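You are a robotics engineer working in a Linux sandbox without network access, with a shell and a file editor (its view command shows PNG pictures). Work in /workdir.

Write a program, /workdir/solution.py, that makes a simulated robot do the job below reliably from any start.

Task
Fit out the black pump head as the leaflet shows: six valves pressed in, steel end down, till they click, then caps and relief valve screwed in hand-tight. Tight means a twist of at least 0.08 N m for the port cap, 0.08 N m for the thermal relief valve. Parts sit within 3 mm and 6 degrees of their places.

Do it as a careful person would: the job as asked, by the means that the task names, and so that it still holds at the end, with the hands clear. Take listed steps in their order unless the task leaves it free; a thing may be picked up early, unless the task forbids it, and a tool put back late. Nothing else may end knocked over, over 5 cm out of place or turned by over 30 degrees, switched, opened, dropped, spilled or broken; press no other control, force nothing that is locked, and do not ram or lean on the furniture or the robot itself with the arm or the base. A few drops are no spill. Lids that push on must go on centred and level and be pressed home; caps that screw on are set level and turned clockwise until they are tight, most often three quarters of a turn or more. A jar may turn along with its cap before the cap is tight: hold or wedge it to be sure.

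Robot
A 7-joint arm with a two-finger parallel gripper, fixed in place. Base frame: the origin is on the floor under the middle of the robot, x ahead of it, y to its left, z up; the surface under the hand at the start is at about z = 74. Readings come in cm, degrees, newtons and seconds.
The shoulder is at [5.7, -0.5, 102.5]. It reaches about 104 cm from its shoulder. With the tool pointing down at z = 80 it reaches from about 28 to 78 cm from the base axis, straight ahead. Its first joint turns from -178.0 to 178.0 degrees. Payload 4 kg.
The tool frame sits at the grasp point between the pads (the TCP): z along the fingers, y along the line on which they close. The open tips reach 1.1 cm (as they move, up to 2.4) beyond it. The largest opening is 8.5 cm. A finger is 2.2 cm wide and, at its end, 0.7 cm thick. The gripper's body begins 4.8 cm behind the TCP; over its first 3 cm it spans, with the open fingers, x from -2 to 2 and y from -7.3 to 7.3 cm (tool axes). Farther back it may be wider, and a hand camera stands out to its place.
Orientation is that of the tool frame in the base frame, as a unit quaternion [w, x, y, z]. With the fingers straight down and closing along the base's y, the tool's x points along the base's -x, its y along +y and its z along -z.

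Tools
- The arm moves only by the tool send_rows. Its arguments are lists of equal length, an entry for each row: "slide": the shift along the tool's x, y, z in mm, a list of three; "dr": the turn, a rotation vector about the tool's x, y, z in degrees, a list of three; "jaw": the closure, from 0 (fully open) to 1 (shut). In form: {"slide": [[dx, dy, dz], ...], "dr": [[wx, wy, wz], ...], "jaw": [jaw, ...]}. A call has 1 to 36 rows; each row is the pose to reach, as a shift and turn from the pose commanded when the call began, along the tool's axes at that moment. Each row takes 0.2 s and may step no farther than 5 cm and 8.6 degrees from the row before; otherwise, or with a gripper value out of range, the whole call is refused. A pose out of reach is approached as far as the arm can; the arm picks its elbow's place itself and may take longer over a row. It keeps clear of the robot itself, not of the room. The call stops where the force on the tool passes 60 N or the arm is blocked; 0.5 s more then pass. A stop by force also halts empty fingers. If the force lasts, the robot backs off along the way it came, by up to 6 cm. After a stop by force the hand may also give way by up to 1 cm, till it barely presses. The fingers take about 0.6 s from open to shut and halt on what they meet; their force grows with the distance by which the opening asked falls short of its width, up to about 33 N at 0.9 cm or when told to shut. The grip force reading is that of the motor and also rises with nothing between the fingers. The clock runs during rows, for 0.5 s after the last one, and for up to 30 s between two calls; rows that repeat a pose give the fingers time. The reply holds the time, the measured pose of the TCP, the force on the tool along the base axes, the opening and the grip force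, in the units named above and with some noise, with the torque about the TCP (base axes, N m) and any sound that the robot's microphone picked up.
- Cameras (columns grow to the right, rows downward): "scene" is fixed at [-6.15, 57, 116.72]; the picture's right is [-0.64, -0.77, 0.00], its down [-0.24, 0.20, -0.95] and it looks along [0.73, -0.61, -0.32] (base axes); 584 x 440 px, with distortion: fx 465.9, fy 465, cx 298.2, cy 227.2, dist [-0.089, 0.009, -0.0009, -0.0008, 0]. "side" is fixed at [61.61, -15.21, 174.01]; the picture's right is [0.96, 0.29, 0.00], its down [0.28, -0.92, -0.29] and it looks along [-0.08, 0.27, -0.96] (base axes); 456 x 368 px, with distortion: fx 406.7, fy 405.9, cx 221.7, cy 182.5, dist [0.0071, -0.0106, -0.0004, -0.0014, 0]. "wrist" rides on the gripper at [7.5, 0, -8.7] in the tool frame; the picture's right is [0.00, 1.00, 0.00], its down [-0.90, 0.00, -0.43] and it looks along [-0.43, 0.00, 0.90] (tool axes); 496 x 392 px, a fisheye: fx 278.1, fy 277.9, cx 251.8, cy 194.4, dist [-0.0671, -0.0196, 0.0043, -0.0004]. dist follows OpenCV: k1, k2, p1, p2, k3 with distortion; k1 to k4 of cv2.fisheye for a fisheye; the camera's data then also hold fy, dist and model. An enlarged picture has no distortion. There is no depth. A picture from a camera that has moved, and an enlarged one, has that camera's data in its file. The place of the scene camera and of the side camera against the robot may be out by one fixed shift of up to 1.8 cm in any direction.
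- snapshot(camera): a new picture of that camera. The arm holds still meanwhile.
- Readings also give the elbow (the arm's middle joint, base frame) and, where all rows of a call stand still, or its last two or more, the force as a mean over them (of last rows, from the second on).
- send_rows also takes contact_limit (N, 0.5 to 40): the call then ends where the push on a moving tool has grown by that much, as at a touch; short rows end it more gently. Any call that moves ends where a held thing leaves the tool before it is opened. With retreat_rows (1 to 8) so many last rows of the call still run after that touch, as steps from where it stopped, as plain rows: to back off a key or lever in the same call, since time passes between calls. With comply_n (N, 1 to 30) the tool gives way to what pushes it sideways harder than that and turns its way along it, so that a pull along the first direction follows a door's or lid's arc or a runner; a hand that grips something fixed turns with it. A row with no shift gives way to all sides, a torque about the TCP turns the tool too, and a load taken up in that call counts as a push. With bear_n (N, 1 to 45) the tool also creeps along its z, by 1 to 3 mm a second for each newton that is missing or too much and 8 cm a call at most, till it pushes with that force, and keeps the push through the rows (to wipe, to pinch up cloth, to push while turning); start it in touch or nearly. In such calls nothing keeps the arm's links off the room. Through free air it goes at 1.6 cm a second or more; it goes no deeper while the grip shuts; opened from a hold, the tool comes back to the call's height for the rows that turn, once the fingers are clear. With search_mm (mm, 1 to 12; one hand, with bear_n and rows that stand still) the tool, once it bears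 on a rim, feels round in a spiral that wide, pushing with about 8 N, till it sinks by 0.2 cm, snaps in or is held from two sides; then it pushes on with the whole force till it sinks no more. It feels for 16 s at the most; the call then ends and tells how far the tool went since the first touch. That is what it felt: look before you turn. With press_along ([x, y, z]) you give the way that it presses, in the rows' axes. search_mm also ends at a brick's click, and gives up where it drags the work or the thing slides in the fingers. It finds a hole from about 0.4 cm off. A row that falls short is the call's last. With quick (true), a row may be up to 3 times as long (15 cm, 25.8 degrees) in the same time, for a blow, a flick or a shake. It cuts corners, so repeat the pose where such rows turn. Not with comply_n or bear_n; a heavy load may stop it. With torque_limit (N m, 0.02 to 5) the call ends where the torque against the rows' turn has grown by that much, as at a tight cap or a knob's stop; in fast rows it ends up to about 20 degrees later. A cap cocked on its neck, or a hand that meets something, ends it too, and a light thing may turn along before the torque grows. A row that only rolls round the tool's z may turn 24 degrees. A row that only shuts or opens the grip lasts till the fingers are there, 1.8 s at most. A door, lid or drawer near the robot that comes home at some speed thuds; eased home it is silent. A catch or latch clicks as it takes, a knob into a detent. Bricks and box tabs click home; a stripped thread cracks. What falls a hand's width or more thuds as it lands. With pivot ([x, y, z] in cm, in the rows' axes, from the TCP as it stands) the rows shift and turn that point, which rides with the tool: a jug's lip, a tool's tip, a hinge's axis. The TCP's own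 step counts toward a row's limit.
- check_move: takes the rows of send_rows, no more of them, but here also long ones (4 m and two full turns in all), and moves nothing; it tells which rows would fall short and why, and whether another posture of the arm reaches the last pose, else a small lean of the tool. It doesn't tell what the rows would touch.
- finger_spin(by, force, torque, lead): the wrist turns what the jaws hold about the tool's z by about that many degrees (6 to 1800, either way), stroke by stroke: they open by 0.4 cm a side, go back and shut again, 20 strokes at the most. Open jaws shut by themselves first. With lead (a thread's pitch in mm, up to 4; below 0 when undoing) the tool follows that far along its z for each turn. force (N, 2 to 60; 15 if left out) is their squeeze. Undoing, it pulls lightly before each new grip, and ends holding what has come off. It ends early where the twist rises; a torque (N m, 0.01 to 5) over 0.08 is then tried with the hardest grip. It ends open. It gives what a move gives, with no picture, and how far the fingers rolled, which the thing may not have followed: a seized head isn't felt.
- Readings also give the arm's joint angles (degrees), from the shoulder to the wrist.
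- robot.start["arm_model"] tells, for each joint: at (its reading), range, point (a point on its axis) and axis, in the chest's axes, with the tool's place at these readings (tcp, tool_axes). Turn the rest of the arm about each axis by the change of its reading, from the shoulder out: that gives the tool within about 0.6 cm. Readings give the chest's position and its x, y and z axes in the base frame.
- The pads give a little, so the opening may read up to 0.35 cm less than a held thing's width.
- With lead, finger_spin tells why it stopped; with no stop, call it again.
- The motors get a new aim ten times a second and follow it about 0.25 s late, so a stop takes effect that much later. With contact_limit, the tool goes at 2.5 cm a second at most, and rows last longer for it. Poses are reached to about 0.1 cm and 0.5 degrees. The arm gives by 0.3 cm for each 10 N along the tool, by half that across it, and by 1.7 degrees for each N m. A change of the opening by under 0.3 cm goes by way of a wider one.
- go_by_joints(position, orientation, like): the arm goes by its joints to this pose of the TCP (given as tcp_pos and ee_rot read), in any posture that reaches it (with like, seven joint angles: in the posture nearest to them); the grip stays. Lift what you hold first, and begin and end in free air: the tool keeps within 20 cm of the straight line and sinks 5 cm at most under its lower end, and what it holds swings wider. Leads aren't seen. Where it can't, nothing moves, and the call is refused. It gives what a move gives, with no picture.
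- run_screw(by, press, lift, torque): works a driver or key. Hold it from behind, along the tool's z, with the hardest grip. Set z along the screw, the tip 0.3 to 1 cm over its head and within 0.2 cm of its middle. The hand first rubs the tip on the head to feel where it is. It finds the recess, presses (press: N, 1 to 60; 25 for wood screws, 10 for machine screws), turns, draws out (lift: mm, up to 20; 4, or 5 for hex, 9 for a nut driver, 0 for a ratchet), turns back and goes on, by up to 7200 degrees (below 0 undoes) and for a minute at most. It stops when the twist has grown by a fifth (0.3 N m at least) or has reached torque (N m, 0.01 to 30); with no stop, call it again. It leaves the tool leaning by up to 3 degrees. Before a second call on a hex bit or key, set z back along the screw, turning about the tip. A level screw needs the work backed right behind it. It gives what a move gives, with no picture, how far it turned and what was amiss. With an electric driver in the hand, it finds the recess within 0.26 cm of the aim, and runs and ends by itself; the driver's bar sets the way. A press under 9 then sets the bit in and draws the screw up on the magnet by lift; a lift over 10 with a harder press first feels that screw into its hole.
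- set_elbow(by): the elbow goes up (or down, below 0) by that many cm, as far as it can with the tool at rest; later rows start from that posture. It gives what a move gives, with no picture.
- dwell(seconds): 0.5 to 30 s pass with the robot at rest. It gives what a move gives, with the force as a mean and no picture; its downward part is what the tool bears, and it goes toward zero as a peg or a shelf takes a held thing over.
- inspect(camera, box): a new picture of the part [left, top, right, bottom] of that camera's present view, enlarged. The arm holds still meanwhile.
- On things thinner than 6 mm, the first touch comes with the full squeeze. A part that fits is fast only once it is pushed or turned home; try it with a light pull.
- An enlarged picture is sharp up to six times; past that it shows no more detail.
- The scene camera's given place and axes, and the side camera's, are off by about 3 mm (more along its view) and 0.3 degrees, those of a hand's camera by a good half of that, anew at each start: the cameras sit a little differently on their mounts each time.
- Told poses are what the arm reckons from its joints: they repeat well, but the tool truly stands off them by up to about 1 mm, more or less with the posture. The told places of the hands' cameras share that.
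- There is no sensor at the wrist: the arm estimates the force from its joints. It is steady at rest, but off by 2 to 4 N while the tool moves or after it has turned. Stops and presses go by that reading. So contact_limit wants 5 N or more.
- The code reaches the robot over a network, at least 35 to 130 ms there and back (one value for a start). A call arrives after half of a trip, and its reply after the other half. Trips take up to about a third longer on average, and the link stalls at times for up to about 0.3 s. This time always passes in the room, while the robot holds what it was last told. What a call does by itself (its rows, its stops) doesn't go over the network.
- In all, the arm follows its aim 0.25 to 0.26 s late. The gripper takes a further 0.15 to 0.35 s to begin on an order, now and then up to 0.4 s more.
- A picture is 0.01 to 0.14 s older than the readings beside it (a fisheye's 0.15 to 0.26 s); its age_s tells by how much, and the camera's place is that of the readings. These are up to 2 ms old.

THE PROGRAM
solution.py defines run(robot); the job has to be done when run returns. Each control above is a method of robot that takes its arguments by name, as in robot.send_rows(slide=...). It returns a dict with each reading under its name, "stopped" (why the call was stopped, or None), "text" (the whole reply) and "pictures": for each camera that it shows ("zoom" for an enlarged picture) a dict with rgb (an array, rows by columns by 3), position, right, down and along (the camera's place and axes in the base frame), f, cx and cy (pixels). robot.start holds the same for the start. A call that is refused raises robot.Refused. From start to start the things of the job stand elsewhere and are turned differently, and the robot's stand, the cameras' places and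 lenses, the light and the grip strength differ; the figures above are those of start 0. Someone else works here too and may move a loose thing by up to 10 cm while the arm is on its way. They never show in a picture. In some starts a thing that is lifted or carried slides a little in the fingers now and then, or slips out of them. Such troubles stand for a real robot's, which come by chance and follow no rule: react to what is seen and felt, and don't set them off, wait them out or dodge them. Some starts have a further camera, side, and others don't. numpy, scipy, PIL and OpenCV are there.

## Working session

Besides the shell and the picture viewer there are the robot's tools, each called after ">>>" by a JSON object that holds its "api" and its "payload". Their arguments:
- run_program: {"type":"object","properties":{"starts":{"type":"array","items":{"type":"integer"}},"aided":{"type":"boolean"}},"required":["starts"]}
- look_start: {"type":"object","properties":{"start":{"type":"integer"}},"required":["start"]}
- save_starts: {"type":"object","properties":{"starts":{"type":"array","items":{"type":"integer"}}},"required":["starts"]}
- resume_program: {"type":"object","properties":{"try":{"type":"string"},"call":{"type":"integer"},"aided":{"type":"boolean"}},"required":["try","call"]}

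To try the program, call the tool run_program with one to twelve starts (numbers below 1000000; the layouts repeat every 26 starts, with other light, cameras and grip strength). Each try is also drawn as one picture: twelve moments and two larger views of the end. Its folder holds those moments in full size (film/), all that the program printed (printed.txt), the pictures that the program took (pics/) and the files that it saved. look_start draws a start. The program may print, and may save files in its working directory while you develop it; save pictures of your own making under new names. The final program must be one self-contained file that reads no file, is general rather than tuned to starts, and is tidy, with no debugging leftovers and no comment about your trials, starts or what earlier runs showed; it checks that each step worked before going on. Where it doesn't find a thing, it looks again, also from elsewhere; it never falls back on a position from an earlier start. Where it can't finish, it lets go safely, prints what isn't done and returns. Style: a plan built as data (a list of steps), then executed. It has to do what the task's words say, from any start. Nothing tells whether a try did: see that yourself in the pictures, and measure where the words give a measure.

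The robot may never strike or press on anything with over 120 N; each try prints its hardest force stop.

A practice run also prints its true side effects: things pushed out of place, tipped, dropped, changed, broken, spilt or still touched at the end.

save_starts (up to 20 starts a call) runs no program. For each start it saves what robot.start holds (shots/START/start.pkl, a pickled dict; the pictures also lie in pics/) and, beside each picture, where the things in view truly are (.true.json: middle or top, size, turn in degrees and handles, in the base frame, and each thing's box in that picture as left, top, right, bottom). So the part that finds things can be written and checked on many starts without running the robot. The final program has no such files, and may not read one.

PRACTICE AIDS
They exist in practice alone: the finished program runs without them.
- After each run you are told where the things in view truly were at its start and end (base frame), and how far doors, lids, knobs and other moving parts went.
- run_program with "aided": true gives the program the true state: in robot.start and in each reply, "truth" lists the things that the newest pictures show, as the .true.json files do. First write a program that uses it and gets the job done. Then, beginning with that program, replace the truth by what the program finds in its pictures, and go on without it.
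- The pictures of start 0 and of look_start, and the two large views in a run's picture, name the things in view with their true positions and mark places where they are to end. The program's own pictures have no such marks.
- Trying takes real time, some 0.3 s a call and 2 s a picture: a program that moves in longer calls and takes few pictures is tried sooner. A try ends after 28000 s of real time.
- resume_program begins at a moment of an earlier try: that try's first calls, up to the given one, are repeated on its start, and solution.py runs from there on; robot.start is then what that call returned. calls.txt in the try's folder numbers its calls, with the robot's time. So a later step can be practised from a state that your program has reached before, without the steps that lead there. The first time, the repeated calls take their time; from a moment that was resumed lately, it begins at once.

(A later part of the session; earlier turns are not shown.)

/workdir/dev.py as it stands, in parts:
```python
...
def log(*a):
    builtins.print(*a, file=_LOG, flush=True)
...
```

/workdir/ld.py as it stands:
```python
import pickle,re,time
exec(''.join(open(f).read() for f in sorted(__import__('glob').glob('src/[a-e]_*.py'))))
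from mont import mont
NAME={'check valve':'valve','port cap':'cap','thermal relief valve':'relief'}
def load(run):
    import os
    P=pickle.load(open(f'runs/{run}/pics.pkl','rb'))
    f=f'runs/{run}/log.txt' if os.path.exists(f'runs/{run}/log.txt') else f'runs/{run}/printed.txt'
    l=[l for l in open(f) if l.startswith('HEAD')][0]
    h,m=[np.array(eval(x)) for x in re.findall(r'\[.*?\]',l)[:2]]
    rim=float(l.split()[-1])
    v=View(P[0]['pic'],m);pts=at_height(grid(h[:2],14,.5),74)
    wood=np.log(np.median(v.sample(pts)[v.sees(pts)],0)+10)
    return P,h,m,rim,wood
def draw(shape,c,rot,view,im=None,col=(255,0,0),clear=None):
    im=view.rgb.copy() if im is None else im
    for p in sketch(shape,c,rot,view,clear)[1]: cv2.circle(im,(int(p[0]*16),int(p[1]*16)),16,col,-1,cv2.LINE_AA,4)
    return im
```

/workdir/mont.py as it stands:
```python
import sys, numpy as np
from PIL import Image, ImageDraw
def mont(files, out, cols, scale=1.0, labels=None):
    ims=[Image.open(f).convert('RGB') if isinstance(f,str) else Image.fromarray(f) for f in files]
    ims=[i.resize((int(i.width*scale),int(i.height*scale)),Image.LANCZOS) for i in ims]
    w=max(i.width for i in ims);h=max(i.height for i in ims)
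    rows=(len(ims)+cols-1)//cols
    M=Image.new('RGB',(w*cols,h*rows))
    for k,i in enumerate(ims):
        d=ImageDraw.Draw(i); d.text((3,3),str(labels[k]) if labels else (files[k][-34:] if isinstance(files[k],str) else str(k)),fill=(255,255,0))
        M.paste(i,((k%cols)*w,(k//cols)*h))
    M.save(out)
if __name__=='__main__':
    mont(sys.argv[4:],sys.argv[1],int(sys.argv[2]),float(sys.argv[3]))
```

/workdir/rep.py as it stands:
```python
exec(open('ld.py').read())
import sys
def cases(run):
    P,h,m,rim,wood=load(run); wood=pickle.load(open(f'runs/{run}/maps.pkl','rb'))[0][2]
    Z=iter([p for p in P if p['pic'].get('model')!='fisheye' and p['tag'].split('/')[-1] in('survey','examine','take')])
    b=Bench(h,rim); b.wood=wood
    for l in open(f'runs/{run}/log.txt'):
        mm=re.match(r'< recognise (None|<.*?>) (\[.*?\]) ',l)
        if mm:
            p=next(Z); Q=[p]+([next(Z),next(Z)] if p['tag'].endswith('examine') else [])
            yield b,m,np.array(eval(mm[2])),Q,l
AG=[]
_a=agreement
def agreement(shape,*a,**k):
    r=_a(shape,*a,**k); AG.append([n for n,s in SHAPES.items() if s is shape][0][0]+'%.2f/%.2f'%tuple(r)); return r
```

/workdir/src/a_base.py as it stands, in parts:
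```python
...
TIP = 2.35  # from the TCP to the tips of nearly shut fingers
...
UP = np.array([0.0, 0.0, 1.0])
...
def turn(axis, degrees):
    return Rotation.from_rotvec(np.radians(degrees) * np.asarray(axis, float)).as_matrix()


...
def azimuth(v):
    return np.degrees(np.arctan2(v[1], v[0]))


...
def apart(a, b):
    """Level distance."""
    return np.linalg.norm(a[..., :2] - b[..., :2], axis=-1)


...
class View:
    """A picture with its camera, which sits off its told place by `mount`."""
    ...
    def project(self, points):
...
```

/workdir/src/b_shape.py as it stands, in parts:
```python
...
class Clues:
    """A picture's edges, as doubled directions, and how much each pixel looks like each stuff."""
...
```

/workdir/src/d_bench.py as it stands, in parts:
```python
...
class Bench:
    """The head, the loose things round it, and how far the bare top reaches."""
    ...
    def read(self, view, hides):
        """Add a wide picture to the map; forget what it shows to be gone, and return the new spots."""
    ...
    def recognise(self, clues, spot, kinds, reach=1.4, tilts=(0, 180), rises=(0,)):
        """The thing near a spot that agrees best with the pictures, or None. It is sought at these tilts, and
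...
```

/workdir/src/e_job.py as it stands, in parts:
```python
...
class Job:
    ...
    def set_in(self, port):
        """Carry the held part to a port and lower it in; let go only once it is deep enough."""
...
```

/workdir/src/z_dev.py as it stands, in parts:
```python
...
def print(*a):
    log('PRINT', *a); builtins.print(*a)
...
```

>>> {"api": "run_program", "payload": {"starts": [52,55,60,63], "aided": true}}

```text
start 52: the program ran to its end; ended at 1491 s after 577 calls; force stops 0; side effects: none; picture: runs/014_start52/film.png
truly, at the start (base frame, cm): check valve middle [42.0, 6.2, 75.2], turned -104.0 degrees; check valve middle [52.0, 28.7, 75.2], turned -118.0 degrees; check valve middle [56.6, 1.4, 75.2], turned -36.0 degrees; check valve middle [68.8, 34.4, 75.2], turned -63.0 degrees; check valve middle [50.2, 10.6, 75.2], turned -26.0 degrees; check valve middle [47.5, 17.9, 75.2], turned -148.0 degrees; port cap middle [76.2, 0.9, 75.1], turned -146.0 degrees; port cap middle [80.5, 8.7, 75.1], turned 46.0 degrees; port cap middle [49.1, 2.8, 75.1], turned 102.0 degrees; port cap middle [72.3, 26.8, 75.1], turned -104.0 degrees; port cap middle [63.3, -0.7, 75.1], turned -97.0 degrees; port cap middle [82.3, 17.9, 75.1], turned 27.0 degrees; thermal relief valve middle [49.9, 22.8, 76.1], turned -172.0 degrees
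truly, at the end (base frame, cm): check valve middle [60.3, 12.2, 79.5], turned -112.0 degrees; check valve middle [57.1, 15.5, 79.5], turned -150.0 degrees; check valve middle [63.9, 15.8, 79.5], turned -39.0 degrees; check valve middle [63.6, 9.0, 79.5], turned -92.0 degrees; check valve middle [60.6, 19.0, 79.5], turned -40.0 degrees; check valve middle [67.1, 12.5, 79.5], turned 161.0 degrees; port cap middle [57.1, 15.5, 80.1], turned -149.0 degrees; port cap middle [67.1, 12.5, 80.1], turned 31.0 degrees; port cap middle [63.9, 15.8, 80.1], turned 31.0 degrees; port cap middle [60.6, 19.0, 80.1], turned -149.0 degrees; port cap middle [63.6, 9.0, 80.1], turned 91.0 degrees; port cap middle [60.3, 12.2, 80.1], turned 31.0 degrees; thermal relief valve middle [66.8, 18.7, 81.1], turned 1.0 degrees; valve leaflet middle [88.0, 34.4, 87.3], turned -47.0 degrees; ceramic plunger middle [85.5, -1.8, 75.5], turned 140.0 degrees; plunger nut middle [90.0, 2.2, 74.6], turned 140.0 degrees
truly, parts that move: light switch rocker turns from -7 (shut) to 7 (open) degrees: 7 at the start, 7 to 7 on the way, 7 at the end
port cap at port 1: the part slipped out of the fingers; trying again
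port cap at port 2: the part slipped out of the fingers; trying again
thermal relief valve at port 7: the part is not where it was; trying again
thermal relief valve at port 7: the part slipped out of the fingers; trying again
All parts are fitted.

start 55: the program ran to its end; ended at 1768 s after 719 calls; force stops 0; side effects: none; picture: runs/014_start55/film.png
truly, at the start (base frame, cm): check valve middle [51.0, -1.5, 75.2], turned -155.0 degrees; check valve middle [40.5, -16.1, 75.2], turned -1.0 degrees; check valve middle [41.2, -7.3, 75.2], turned 162.0 degrees; check valve middle [65.6, -7.1, 75.2], turned 12.0 degrees; check valve middle [65.2, -1.2, 75.2], turned -45.0 degrees; check valve middle [44.8, -18.2, 75.2], turned 164.0 degrees; port cap middle [42.4, -29.6, 75.1], turned -27.0 degrees; port cap middle [67.0, -33.7, 75.1], turned 132.0 degrees; port cap middle [70.2, -11.8, 75.1], turned 28.0 degrees; port cap middle [49.5, -32.3, 75.1], turned -22.0 degrees; port cap middle [47.6, -42.8, 75.1], turned -106.0 degrees; port cap middle [67.7, -27.6, 75.1], turned 0.0 degrees; thermal relief valve middle [56.7, -1.3, 76.1], turned -54.0 degrees; oil seal middle [52.5, -47.1, 74.4], turned 95.0 degrees; oil seal middle [52.5, -52.9, 74.4], turned 138.0 degrees; ceramic plunger middle [59.2, -46.7, 75.5], turned 95.0 degrees
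truly, at the end (base frame, cm): check valve middle [51.3, -14.4, 79.5], turned 162.0 degrees; check valve middle [51.3, -23.6, 79.5], turned -123.0 degrees; check valve middle [56.3, -23.6, 79.5], turned 115.0 degrees; check valve middle [56.3, -19.0, 79.5], turned -27.0 degrees; check valve middle [51.3, -19.0, 79.5], turned -96.0 degrees; check valve middle [56.3, -14.4, 79.5], turned 134.0 degrees; port cap middle [51.3, -14.4, 80.1], turned 106.0 degrees; port cap middle [51.3, -23.6, 80.1], turned -134.0 degrees; port cap middle [56.3, -23.6, 80.1], turned -15.0 degrees; port cap middle [56.3, -14.4, 80.1], turned -15.0 degrees; port cap middle [51.3, -19.0, 80.1], turned 45.0 degrees; port cap middle [56.3, -19.0, 80.1], turned -14.0 degrees; thermal relief valve middle [60.5, -19.0, 81.1], turned -98.0 degrees; valve leaflet middle [85.4, -24.4, 87.3], turned -85.0 degrees; ceramic plunger middle [59.2, -46.7, 75.5], turned 95.0 degrees; plunger nut middle [65.2, -47.1, 74.6], turned 95.0 degrees
valve at port 2: the part slipped out of the fingers; trying again
valve at port 3: the part slipped out of the fingers; trying again
valve at port 5: the part is not where it was; trying again
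port cap at port 2: the part slipped out of the fingers; trying again
port cap at port 4: the part slipped out of the fingers; trying again
port cap at port 5: the part slipped out of the fingers; trying again
All parts are fitted.

start 60: the program ran to its end; ended at 1378 s after 547 calls; force stops 0; side effects: none; picture: runs/014_start60/film.png
truly, at the start (base frame, cm): check valve middle [44.9, -27.0, 75.2], turned -35.0 degrees; check valve middle [63.0, -13.0, 75.2], turned 38.0 degrees; check valve middle [39.5, -17.1, 75.2], turned 153.0 degrees; check valve middle [69.5, -24.5, 75.2], turned -61.0 degrees; check valve middle [65.2, -33.0, 75.2], turned 42.0 degrees; check valve middle [45.1, -12.0, 75.2], turned 5.0 degrees; port cap middle [53.9, -43.2, 75.1], turned 81.0 degrees; port cap middle [68.7, -39.9, 75.1], turned 98.0 degrees; port cap middle [36.0, -29.5, 75.1], turned -95.0 degrees; port cap middle [41.8, -34.5, 75.1], turned -38.0 degrees; port cap middle [62.4, -39.3, 75.1], turned 10.0 degrees; port cap middle [35.3, -36.6, 75.1], turned 158.0 degrees; thermal relief valve middle [57.3, -6.4, 76.1], turned 152.0 degrees; oil seal middle [59.8, -39.7, 74.4], turned 114.0 degrees; ceramic plunger middle [59.2, -51.7, 75.5], turned 95.0 degrees; oil seal middle [52.5, -57.9, 74.4], turned 138.0 degrees
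truly, at the end (base frame, cm): check valve middle [56.3, -19.4, 79.5], turned -28.0 degrees; check valve middle [56.3, -24.0, 79.5], turned 86.0 degrees; check valve middle [51.3, -28.6, 79.5], turned -76.0 degrees; check valve middle [51.3, -24.0, 79.5], turned -24.0 degrees; check valve middle [56.3, -28.6, 79.5], turned 17.0 degrees; check valve middle [51.3, -19.4, 79.5], turned -25.0 degrees; port cap middle [51.3, -19.4, 80.1], turned 105.0 degrees; port cap middle [51.3, -24.0, 80.1], turned 105.0 degrees; port cap middle [56.3, -28.6, 80.1], turned -75.0 degrees; port cap middle [56.3, -19.4, 80.1], turned -15.0 degrees; port cap middle [56.3, -24.0, 80.1], turned -14.0 degrees; port cap middle [51.3, -28.6, 80.1], turned 166.0 degrees; thermal relief valve middle [60.5, -24.0, 81.1], turned 118.0 degrees; oil seal middle [59.8, -39.7, 74.4], turned 114.0 degrees; valve leaflet middle [86.6, -25.6, 87.3], turned -99.0 degrees; ceramic plunger middle [59.2, -51.7, 75.5], turned 95.0 degrees
valve at port 1: the part is not where it was; trying again
valve at port 5: the part slipped out of the fingers; trying again
valve at port 5: the part slipped out of the fingers; trying again
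valve at port 6: the part slipped out of the fingers; trying again
valve at port 6: the part slipped out of the fingers; trying again
All parts are fitted.

start 63: the program ran to its end; ended at 1487 s after 590 calls; force stops 0; side effects: none; picture: runs/014_start63/film.png
truly, at the start (base frame, cm): check valve middle [39.8, 41.0, 75.2], turned -81.0 degrees; check valve middle [44.3, 33.3, 75.2], turned -29.0 degrees; check valve middle [44.2, 39.3, 75.2], turned -31.0 degrees; check valve middle [58.1, 54.2, 75.2], turned -34.0 degrees; check valve middle [51.7, 52.6, 75.2], turned 90.0 degrees; check valve middle [51.2, 23.7, 75.2], turned 14.0 degrees; port cap middle [57.1, 49.1, 75.1], turned 37.0 degrees; port cap middle [78.9, 21.5, 75.1], turned 53.0 degrees; port cap middle [72.9, 37.2, 75.1], turned -82.0 degrees; port cap middle [40.2, 26.1, 75.1], turned 172.0 degrees; port cap middle [60.6, 12.9, 75.1], turned 53.0 degrees; port cap middle [64.9, 19.4, 75.1], turned -43.0 degrees; thermal relief valve middle [51.3, 41.9, 76.1], turned -50.0 degrees
truly, at the end (base frame, cm): check valve middle [53.5, 33.2, 79.5], turned -133.0 degrees; check valve middle [60.3, 33.4, 79.5], turned -71.0 degrees; check valve middle [63.6, 30.2, 79.5], turned -44.0 degrees; check valve middle [60.0, 26.7, 79.5], turned -12.0 degrees; check valve middle [56.8, 29.9, 79.5], turned 45.0 degrees; check valve middle [57.1, 36.7, 79.5], turned -14.0 degrees; port cap middle [63.6, 30.2, 80.1], turned -29.0 degrees; port cap middle [60.0, 26.7, 80.1], turned 31.0 degrees; port cap middle [60.3, 33.4, 80.1], turned -90.0 degrees; port cap middle [56.8, 29.9, 80.1], turned 151.0 degrees; port cap middle [53.5, 33.2, 80.1], turned 31.0 degrees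; port cap middle [57.1, 36.7, 80.1], turned -30.0 degrees; thermal relief valve middle [63.3, 36.4, 81.1], turned -180.0 degrees; valve leaflet middle [84.7, 53.6, 87.3], turned -37.0 degrees; ceramic plunger middle [82.0, 15.9, 75.5], turned 140.0 degrees; plunger nut middle [86.5, 19.9, 74.6], turned 140.0 degrees
valve at port 3: the part slipped out of the fingers; trying again
valve at port 3: the part slipped out of the fingers; trying again
valve at port 6: the part slipped out of the fingers; trying again
port cap at port 4: the part slipped out of the fingers; trying again
thermal relief valve at port 7: the part slipped out of the fingers; trying again
All parts are fitted.
```

```bash
cd /workdir && for s in 52 55 60 63; do echo "=== $s"; grep -E "^DROP|^PRINT|^< changes|^> turn_over|^< turning_grip|^< put_down|^> search_head" runs/014_start$s/log.txt | grep -v "^> search_head" | sed 's/the part //; s/; trying again//' | cut -c1-150; done
```

```text
=== 52
DROP cap 0 0.98 [60.8 18.9 79.9] gap -2.5
PRINT port cap at port 1: slipped out of the fingers
< changes [[61.03, 16.62, 80.66]] 
> turn_over (<cap [61.19, 16.9, 80.94] tilt 0 az 169 x 89>)
< turning_grip ([61.11, 17.05, 81.08],119.10,25,25.13) 
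< put_down None T:port cap [58.1, -7.7, 75.1] tilt 0 yaw 77.0
DROP cap 1 0.94 [63.1 15.2 79.9] gap -3.6
PRINT port cap at port 2: slipped out of the fingers
< changes [[58.03, 17.22, 80.66], [58.63, 21.42, 75.86]] 
> turn_over (<cap [58.57, 17.18, 81.57] tilt 144 az 20 x -170>)
< turning_grip ([58.69, 17.22, 80.8],20.40,-25,28.81) 
< put_down None T:port cap [45.1, 12.5, 75.3] tilt 90 yaw 18.0
> turn_over (<cap [45.26, 12.67, 75.35] tilt 90 az 108 x -163>)
< turning_grip ([45.22, 12.81, 74.76],107.77,-30,59.99) 
< put_down None T:port cap [44.4, 12.2, 75.1] tilt 0 yaw 49.0
PRINT thermal relief valve at port 7: is not where it was
DROP relief 6 0.63 [62.3 21.7 79.9] gap -1.0
PRINT thermal relief valve at port 7: slipped out of the fingers
< changes [[54.03, 20.42, 74.86]] 
> turn_over (<relief [65.34, 32.97, 75.05] tilt 95 az -83 x 96>)
< turning_grip ([65.49, 31.69, 74.31],96.71,5,0.04) 
< put_down None T:thermal rel [44.4, 12.0, 75.1] tilt 95 yaw -162.0
> turn_over (<relief [44.54, 12.22, 75.03] tilt 95 az -72 x 113>)
< turning_grip ([44.83, 11.33, 74.84],-71.96,-35,59.93) 
< put_down None T:thermal rel [44.3, 12.2, 76.1] tilt 0 yaw 19.0
PRINT All parts are fitted.
=== 55
DROP valve 1 0.56 [ 49.5 -17.8  79.9] gap -1.0
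PRINT valve at port 2: slipped out of the fingers
< changes [[56.95, -11.7, 75.87], [53.15, -11.5, 78.67]] 
> turn_over (<valve [41.77, -12.39, 75.06] tilt 94 az -53 x 108>)
< turning_grip ([42.04, -12.76, 74.33],-52.87,5,8.62) 
< put_down None T:check valve [34.0, -44.9, 74.9] tilt 94 yaw 131.0
> turn_over (<valve [34.13, -45.03, 75.04] tilt 95 az -124 x 36>)
< turning_grip ([34.13, -45.02, 74.85],-123.60,-35,59.86) 
< put_down None T:check valve [33.8, -45.2, 75.2] tilt 0 yaw -138.0
DROP valve 2 0.61 [ 50.6 -17.3  79.9] gap -2.0
PRINT valve at port 3: slipped out of the fingers
PRINT valve at port 5: is not where it was
DROP cap 1 0.52 [ 49.7 -24.2  79.9] gap -1.0
PRINT port cap at port 2: slipped out of the fingers
< changes [[56.75, -11.3, 75.87], [49.95, -30.1, 74.87]] 
> turn_over (<cap [43.18, -30.88, 75.47] tilt 90 az -160 x -136>)
< turning_grip ([43.28, -30.84, 75.17],19.67,60,-29.67) 
< put_down None T:port cap [36.0, -33.1, 75.1] tilt 0 yaw 127.0
DROP cap 3 0.45 [ 60.1 -25.2  79.9] gap -1.0
PRINT port cap at port 4: slipped out of the fingers
< changes [[56.75, -11.3, 75.87], [49.95, -30.1, 74.87], [57.15, -26.7, 75.87]] 
> turn_over (<cap [69.27, -19.44, 75.48] tilt 90 az -158 x 168>)
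< turning_grip ([68.92, -19.58, 74.79],21.72,10,10.19) 
< put_down None T:port cap [34.0, -49.0, 75.3] tilt 90 yaw -125.0
> turn_over (<cap [34.09, -49.1, 75.46] tilt 90 az 54 x -67>)
< turning_grip ([34.03, -49.19, 75.17],-125.85,60,-30.16) 
< put_down None T:port cap [34.1, -49.0, 75.1] tilt 0 yaw -126.0
DROP cap 4 0.67 [ 50.2 -26.9  79.9] gap -1.0
PRINT port cap at port 5: slipped out of the fingers
< changes [[50.35, -11.5, 75.87], [56.75, -11.3, 75.87], [56.55, -26.7, 75.87]] 
> turn_over (<cap [50.6, -35.22, 75.43] tilt 90 az 128 x -126>)
< turning_grip ([50.36, -34.92, 74.74],-52.13,10,9.98) 
< put_down None T:port cap [47.8, -37.3, 75.3] tilt 90 yaw 23.0
> turn_over (<cap [47.92, -37.36, 75.43] tilt 90 az -157 x -59>)
< turning_grip ([48.02, -37.32, 75.17],22.89,60,-30.10) 
< put_down None T:port cap [47.9, -37.1, 75.1] tilt 0 yaw 23.0
PRINT All parts are fitted.
=== 60
PRINT valve at port 1: is not where it was
DROP valve 4 0.64 [ 57.9 -24.2  79.8] gap -1.4
PRINT valve at port 5: slipped out of the fingers
< changes [[58.74, -24.11, 80.64], [62.94, -13.51, 74.84], [64.74, -32.51, 74.84]] 
> turn_over (<valve [58.72, -24.15, 81.1] tilt 0 az -28 x -128>)
< turning_grip ([58.83, -24.2, 80.81],-23.44,10,10.28) 
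PRINT valve at port 5: slipped out of the fingers
DROP valve 5 0.58 [ 46.4 -23.7  79.8] gap 2.0
PRINT valve at port 6: slipped out of the fingers
< changes [[64.74, -32.51, 74.84], [62.94, -13.51, 74.84], [46.34, -13.51, 74.84]] 
> turn_over (<valve [35.3, -22.2, 74.99] tilt 94 az 176 x 14>)
< turning_grip ([34.96, -22.18, 74.29],-3.96,5,1.03) 
< put_down None T:check valve [41.8, -44.1, 74.9] tilt 93 yaw 123.0
> turn_over (<valve [41.94, -44.02, 74.99] tilt 93 az -142 x -17>)
< turning_grip ([41.79, -44.14, 74.74],-141.86,-30,62.87) 
PRINT valve at port 6: slipped out of the fingers
PRINT All parts are fitted.
=== 63
DROP valve 2 0.48 [53.6 35.  79.8] gap -1.1
PRINT valve at port 3: slipped out of the fingers
< changes [[55.64, 39.18, 75.83], [45.84, 33.78, 74.83]] 
> turn_over (<valve [43.81, 40.34, 74.99] tilt 94 az 137 x -52>)
< turning_grip ([43.48, 40.65, 74.28],136.97,5,9.12) 
PRINT valve at port 3: slipped out of the fingers
DROP valve 5 0.94 [60.  28.3 79.8] gap -3.3
PRINT valve at port 6: slipped out of the fingers
< changes [[59.84, 31.38, 80.63], [46.04, 33.78, 74.83], [51.24, 34.78, 75.83]] 
> turn_over (<valve [59.9, 31.5, 81.04] tilt 0 az 21 x 91>)
< turning_grip ([59.96, 31.54, 81.05],31.27,10,10.38) 
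< put_down None T:check valve [46.9, 21.8, 75.2] tilt 0 yaw 17.0
DROP cap 3 0.49 [57.2 22.9 79.8] gap 1.7
PRINT port cap at port 4: slipped out of the fingers
DROP relief 6 0.62 [58.9 38.5 79.8] gap -1.0
PRINT thermal relief valve at port 7: slipped out of the fingers
< changes [[60.64, 44.78, 74.83], [52.24, 40.98, 74.83]] 
> turn_over (<relief [61.43, 46.0, 75.09] tilt 95 az -119 x 62>)
< turning_grip ([60.86, 44.99, 74.46],60.65,15,10.44) 
< put_down None T:thermal rel [42.7, 27.7, 75.1] tilt 95 yaw 37.0
> turn_over (<relief [42.81, 27.74, 75.08] tilt 95 az -53 x 144>)
< turning_grip ([43.39, 26.99, 74.81],-52.72,-35,59.83) 
< put_down None T:thermal rel [42.7, 27.9, 76.1] tilt 0 yaw -143.0
PRINT All parts are fitted.
```

View /workdir/runs/014_start55/film.png

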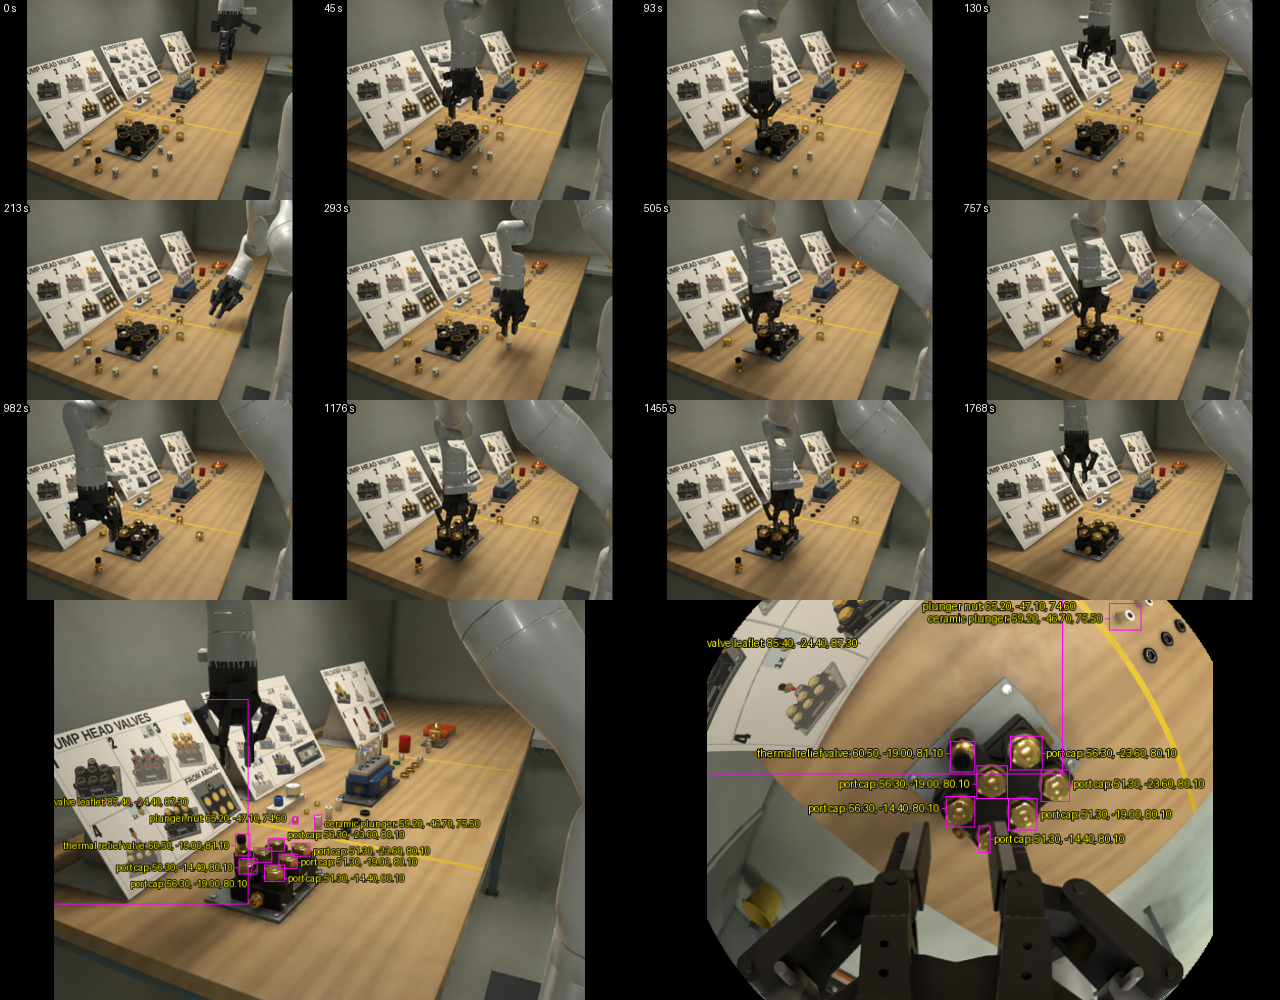

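```bash
cd /workdir && for s in 60 63; do echo "=== $s"; python - $s <<'E'
import sys,re
L=open(f'/workdir/runs/014_start{sys.argv[1]}/log.txt').read().split('\n')
for i,l in enumerate(L):
    if l.startswith('! turn_over'):
        j=max(k for k in range(i) if L[k].startswith('> turn_over'))
        for x in L[j-1:i+1]: print(re.sub(r"; the commanded.*?(\[|$)",r' \1',x.replace('send_rows',''))[:230])
        k=next(k for k in range(i,len(L)) if L[k].startswith('< locate')); print(L[k]); print()
E
done
```

```text
=== 60
< locate <valve [58.72, -24.15, 81.1] tilt 0 az -28 x -128> 
> turn_over (<valve [58.72, -24.15, 81.1] tilt 0 az -28 x -128>)
< turning_grip ([58.83, -24.2, 80.81],-23.44,10,10.28) 
  #199  t=242.2 p=[58.5, -24.04, 86.63] F=[-1.7, 0.6, -0.8] w=3.44 g=0.1 q=[-21, 39, 6, 86, -6, 45, 6]  
> grip (<valve [58.72, -24.15, 81.1] tilt 0 az -28 x -128>,[58.83, -24.2, 80.81],-23.44,10)
  #200  t=243.0 p=[58.44, -24.2, 86.65] F=[-1.5, 0.6, -0.7] w=3.44 g=0.1 q=[-22, 39, 6, 86, -6, 45, 6]  
  #201 {'contact_limit': 8} t=245.0 p=[58.43, -24.2, 83.17] F=[2.0, -0.4, 0.0] w=3.44 g=0.1 q=[-22, 42, 5, 88, -6, 40, 6]  
  #202  t=246.1 p=[58.42, -24.19, 83.17] F=[1.7, -0.5, 0.0] w=1.64 g=37.0 q=[-22, 42, 5, 88, -6, 40, 6]  
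> put_down (10.28)
< free_place ([41.94, -43.91, 74.04],39.32) 
> carry ([41.94, -43.91, 74.04],39.32,10.28,2.00)
  #203  t=249.8 p=[42.22, -43.69, 85.75] F=[0.5, 1.6, -2.0] w=0.0 g=29.4 q=[-66, 47, -18, 75, 3, 60, 89] stopped in row 12: the held thing left the tool;meas ['heard: thud']
! carry Trouble('the part slipped out of the fingers')
! put_down Trouble('the part slipped out of the fingers')
! turn_over Trouble('the part slipped out of the fingers')
< locate <valve [49.64, -34.71, 75.24] tilt 0 az 0 x 1> 

< locate <valve [41.94, -44.02, 74.99] tilt 93 az -142 x -17> 
> turn_over (<valve [41.94, -44.02, 74.99] tilt 93 az -142 x -17>)
< turning_grip ([41.79, -44.14, 74.74],-141.86,-30,62.87) 
  #332  t=430.3 p=[40.88, -44.89, 80.3] F=[4.6, -2.0, -0.6] w=3.44 g=0.0 q=[-61, 55, 14, 74, -43, 69, -49]  
> grip (<valve [41.94, -44.02, 74.99] tilt 93 az -142 x -17>,[41.79, -44.14, 74.74],-141.86,-30)
  #333  t=431.1 p=[40.82, -44.76, 80.22] F=[4.3, -2.0, -1.3] w=3.44 g=0.1 q=[-60, 55, 14, 75, -43, 68, -49]  
  #334 {'contact_limit': 8} t=433.0 p=[40.79, -44.72, 76.71] F=[0.9, 0.5, 0.5] w=3.44 g=0.0 q=[-61, 58, 13, 75, -45, 66, -47]  
  #335  t=434.2 p=[40.78, -44.73, 76.72] F=[1.0, 0.6, 0.7] w=1.81 g=37.1 q=[-61, 58, 13, 75, -45, 66, -47]  
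> put_down (62.87)
< free_place ([41.94, -43.91, 74.04],39.32) 
> carry ([41.94, -43.91, 74.04],39.32,62.87,2.00)
  #336  t=438.7 p=[41.84, -43.79, 86.17] F=[-4.5, 3.5, 1.4] w=0.0 g=29.5 q=[-42, 42, 14, 81, -10, 55, -17] stopped in row 16: the held thing left the tool;meas 
! carry Trouble('the part slipped out of the fingers')
! put_down Trouble('the part slipped out of the fingers')
! turn_over Trouble('the part slipped out of the fingers')
< locate <valve [36.11, -57.19, 75.24] tilt 0 az 0 x 0> 

=== 63
< locate <valve [43.81, 40.34, 74.99] tilt 94 az 137 x -52> 
> turn_over (<valve [43.81, 40.34, 74.99] tilt 94 az 137 x -52>)
< turning_grip ([43.48, 40.65, 74.28],136.97,5,9.12) 
  #160  t=202.7 p=[43.55, 40.51, 80.23] F=[2.5, 0.0, -1.4] w=3.4 g=0.1 q=[46, 47, 4, 82, -10, 52, 99]  
> grip (<valve [43.81, 40.34, 74.99] tilt 94 az 137 x -52>,[43.48, 40.65, 74.28],136.97,5)
  #161  t=203.5 p=[43.65, 40.57, 80.21] F=[2.9, -0.7, -1.9] w=3.4 g=0.1 q=[46, 48, 4, 82, -10, 52, 99]  
  #162 {'contact_limit': 8} t=205.5 p=[43.55, 40.59, 76.72] F=[-0.1, 0.0, -0.7] w=3.4 g=0.0 q=[46, 51, 3, 83, -10, 47, 100]  
  #163  t=206.9 p=[43.55, 40.59, 76.73] F=[-0.5, -0.4, -0.6] w=1.84 g=27.6 q=[46, 51, 3, 83, -10, 47, 100]  
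> put_down (9.12)
< free_place ([46.64, 21.78, 74.03],118.20) 
> carry ([46.64, 21.78, 74.03],118.20,9.12,2.00)
  #164  t=210.8 p=[46.5, 22.11, 84.95] F=[-0.1, 0.5, 0.1] w=0.0 g=21.1 q=[26, 34, 6, 99, -16, 49, 108] stopped in row 12: the held thing left the tool;meas 
! carry Trouble('the part slipped out of the fingers')
! put_down Trouble('the part slipped out of the fingers')
! turn_over Trouble('the part slipped out of the fingers')
< locate <valve [49.45, 27.81, 75.23] tilt 0 az 0 x -1> 
```

```bash
cd /workdir && grep -ho "heard: [a-z, ]*" runs/014_start*/log.txt | sort | uniq -c; grep -h finger_spin runs/014_start*/log.txt | sed -E 's/.*q=\[[^]]*\] //; s/\[.*//' | cut -c1-90 | sort | uniq -c; for s in 52 55 60 63; do python - $s <<'E'
import sys,re
t=open(f'/workdir/runs/014_start{sys.argv[1]}/log.txt').read()
print(sys.argv[1],[ (b.count("'contact_limit': 7")//2) for b in re.findall(r'> set_in.*?[<!] set_in',t,re.S)], [x for x in re.findall(r'< feel (\S+)',t)])
E
done
cat > t20.py <<'E'
exec(open('rep.py').read())
for run in ['014_start60','014_start63','014_start52']:
    P,h,m,rim,_=load(run); wood=pickle.load(open(f'runs/{run}/maps.pkl','rb'))[0][2]
    b=Bench(h,rim); b.wood=wood
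    Q=[p for p in P if p['tag'].endswith('search_head')]
    spots=[s for l in open(f'runs/{run}/log.txt') for mm in [re.match(r'< changes (\[\[.*\]\])',l)] if mm for s in eval(mm[1])[:1] if s[2]>80]
    for i in range(0,len(Q),3):
        V=[View(p['pic'],m) for p in Q[i:i+3]]
        for s in spots:
            s=np.array(s)
            if all(np.linalg.norm(v.project(s)-np.array(v.rgb.shape[1::-1])/2)<25 for v in V):
                kind,port=Q[i]['tag'].split('/')[0].split(); cl=[Clues(v,wood) for v in V]
                for k,spot in [(-1,s)]+[(k,p+0.8*UP) for k,p in enumerate(b.ports) if apart(p,s)<3.6]:
                    AG.clear(); r=b.recognise(cl,spot,[kind],2.0 if k<0 else 0.4,range(0,181,15),np.arange(-1.6,1.5,0.1))
                    print(run,kind,port,'port',k,r and (np.round(r.centre-[0,0,rim],1).tolist(),round(r.rot[2,2],2)),' '.join(AG),flush=True)
E
timeout 500 python t20.py
```

```text
     24 heard: snap
      4 heard: thud
     28  
     28 the twist at the wrist rose to the torque asked for 
52 [1, 1, 1, 1, 1, 1, 0, 1, 0, 1, 1, 1, 1, 1, 0, 1] ['79.86', '80.73', '80.74', '80.75', '80.74', '80.75', '80.74', '81.22', '81.18', '81.19', '81.18', '81.21', '81.22', '83.25']
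55 [1, 0, 1, 0, 1, 1, 1, 2, 1, 0, 1, 1, 0, 1, 0, 1, 1, 1] ['79.87', '80.77', '80.76', '80.77', '80.78', '80.77', '80.76', '81.22', '81.24', '81.24', '81.22', '81.24', '81.23', '83.28']
60 [1, 2, 1, 1, 0, 5, 0, 2, 1, 1, 1, 1, 1, 1, 1] ['79.84', '80.76', '80.72', '80.76', '80.76', '80.76', '80.75', '81.21', '81.19', '81.21', '81.20', '81.21', '81.21', '83.26']
63 [2, 1, 0, 1, 1, 3, 0, 1, 1, 1, 1, 0, 1, 1, 1, 0, 1] ['79.83', '80.73', '80.73', '80.73', '80.73', '80.73', '80.73', '81.19', '81.19', '81.19', '81.21', '81.20', '81.19', '83.25']
014_start63 valve 5 port -1 ([60.4, 33.5, -0.3], np.float64(1.0)) v0.65/0.69 v0.68/0.71 v0.68/0.71 v0.68/0.71 v0.47/0.61 v0.43/0.62
014_start63 valve 5 port 1 ([60.4, 33.5, -0.3], np.float64(1.0)) v0.68/0.71 v0.68/0.71 v0.68/0.71 v0.67/0.71 v0.47/0.62 v0.47/0.62
014_start63 valve 5 port 4 None v0.50/0.65 v0.46/0.65 v0.46/0.65 v0.50/0.65 v0.34/0.59 v0.34/0.60
```

```bash
cd /workdir && cat > t21.py <<'E'
exec(open('ld.py').read())
import sys,glob,os
rows=[]
for run in sorted(os.path.basename(r) for a in sys.argv[1:] for r in glob.glob(f'runs/{a}_start*')):
    P,h,m,rim,wood=load(run)
    C={c['n']:c for c in pickle.load(open(f'runs/{run}/calls.pkl','rb'))}
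    t=open(f'runs/{run}/log.txt').read()
    for b in re.findall(r'> set_in.*?[<!] set_in',t,re.S):
        out=[];k=0
        for l in b.split('\n'):
            if l.startswith('< measure_grip'):
                aim,c,ax=[np.array(eval(x)) for x in re.findall(r'\[.*?\]',l)[:3]]
                kind=re.search(r' ([vcr])\d\.\d\d/',l)[1]; H={'v':2.4,'c':2.2,'r':4.3}[kind]; foot=c-ax*H/2; out.append('|lean%.0f'%np.degrees(np.arctan2(ax[0],-ax[2])))
            if "'contact_limit': 7" in l:
                k+=1
                if k%2: continue
                n=int(re.search(r'#(\d+)',l)[1]); o=[]
                for j in (n-1,n):
                    R=Rotation.from_quat(np.roll(C[j]['ee_rot'],-1)).as_matrix(); f=np.array(C[j]['tcp_pos'])+TIP*R[:,2]+R@foot; o.append((f-aim)@turn(UP,azimuth(R[:,0])))
                out.append('(%.2f %.2f)>(%.2f %.2f) d%.2f F%.0f'%(*o[0][:2],*o[1][:2],-o[1][2],C[n]['force'][2]))
                rows.append((kind,-o[1][2],*o[1][:2],k))
        if k>2: print(run[4:],kind,' '.join(out))
for kind in 'vcr':
    A=np.array([r[1:] for r in rows if r[0]==kind]); ok=A[:,0]>{'v':1.18,'c':.18,'r':.23}[kind]
    print(kind,len(A),'first ok',ok[A[:,3]==2].mean().round(2),'depth ok',np.percentile(A[ok,0],[0,10,50,100]).round(2),'err ok',A[ok,1:3].mean(0).round(3),A[ok,1:3].std(0).round(3))
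E
python t21.py 014
```

```text
start55 v |lean-1 (0.07 0.02)>(0.05 -0.04) d1.08 F-0 (-0.00 0.01)>(-0.03 -0.02) d1.34 F2
start60 v |lean-1 (0.06 0.02)>(0.04 0.02) d1.08 F-0 (-0.07 0.00)>(-0.01 0.01) d1.31 F1
start60 v |lean-1 (0.03 0.06)>(0.03 0.06) d1.04 F2 (0.01 0.09)>(0.05 0.05) d1.08 F1 |lean-1 (0.06 0.01)>(0.00 0.03) d1.11 F1 (0.05 0.03)>(-0.01 -0.01) d1.17 F1 (0.02 -0.07)>(-0.04 -0.04) d1.38 F1
start60 v |lean-1 (0.02 -0.03)>(0.05 -0.01) d1.09 F0 (-0.02 -0.00)>(0.06 -0.02) d1.45 F6
start63 v |lean-1 (0.01 -0.04)>(0.00 0.00) d1.13 F1 (-0.02 0.03)>(0.00 0.03) d1.40 F1
start63 v |lean1 (0.03 -0.06)>(0.04 -0.02) d1.17 F-2 (0.05 -0.06)>(0.11 -0.06) d1.13 F-1 |lean1 (-0.05 0.04)>(0.00 0.02) d1.55 F4
v 34 first ok 0.75 depth ok [1.24 1.28 1.37 1.55] err ok [0.005 0.001] [0.033 0.023]
c 24 first ok 1.0 depth ok [0.26 0.37 0.43 0.46] err ok [-0.011 -0.005] [0.022 0.023]
r 4 first ok 1.0 depth ok [0.46 0.47 0.52 0.57] err ok [-0.009 -0.005] [0.024 0.005]
```

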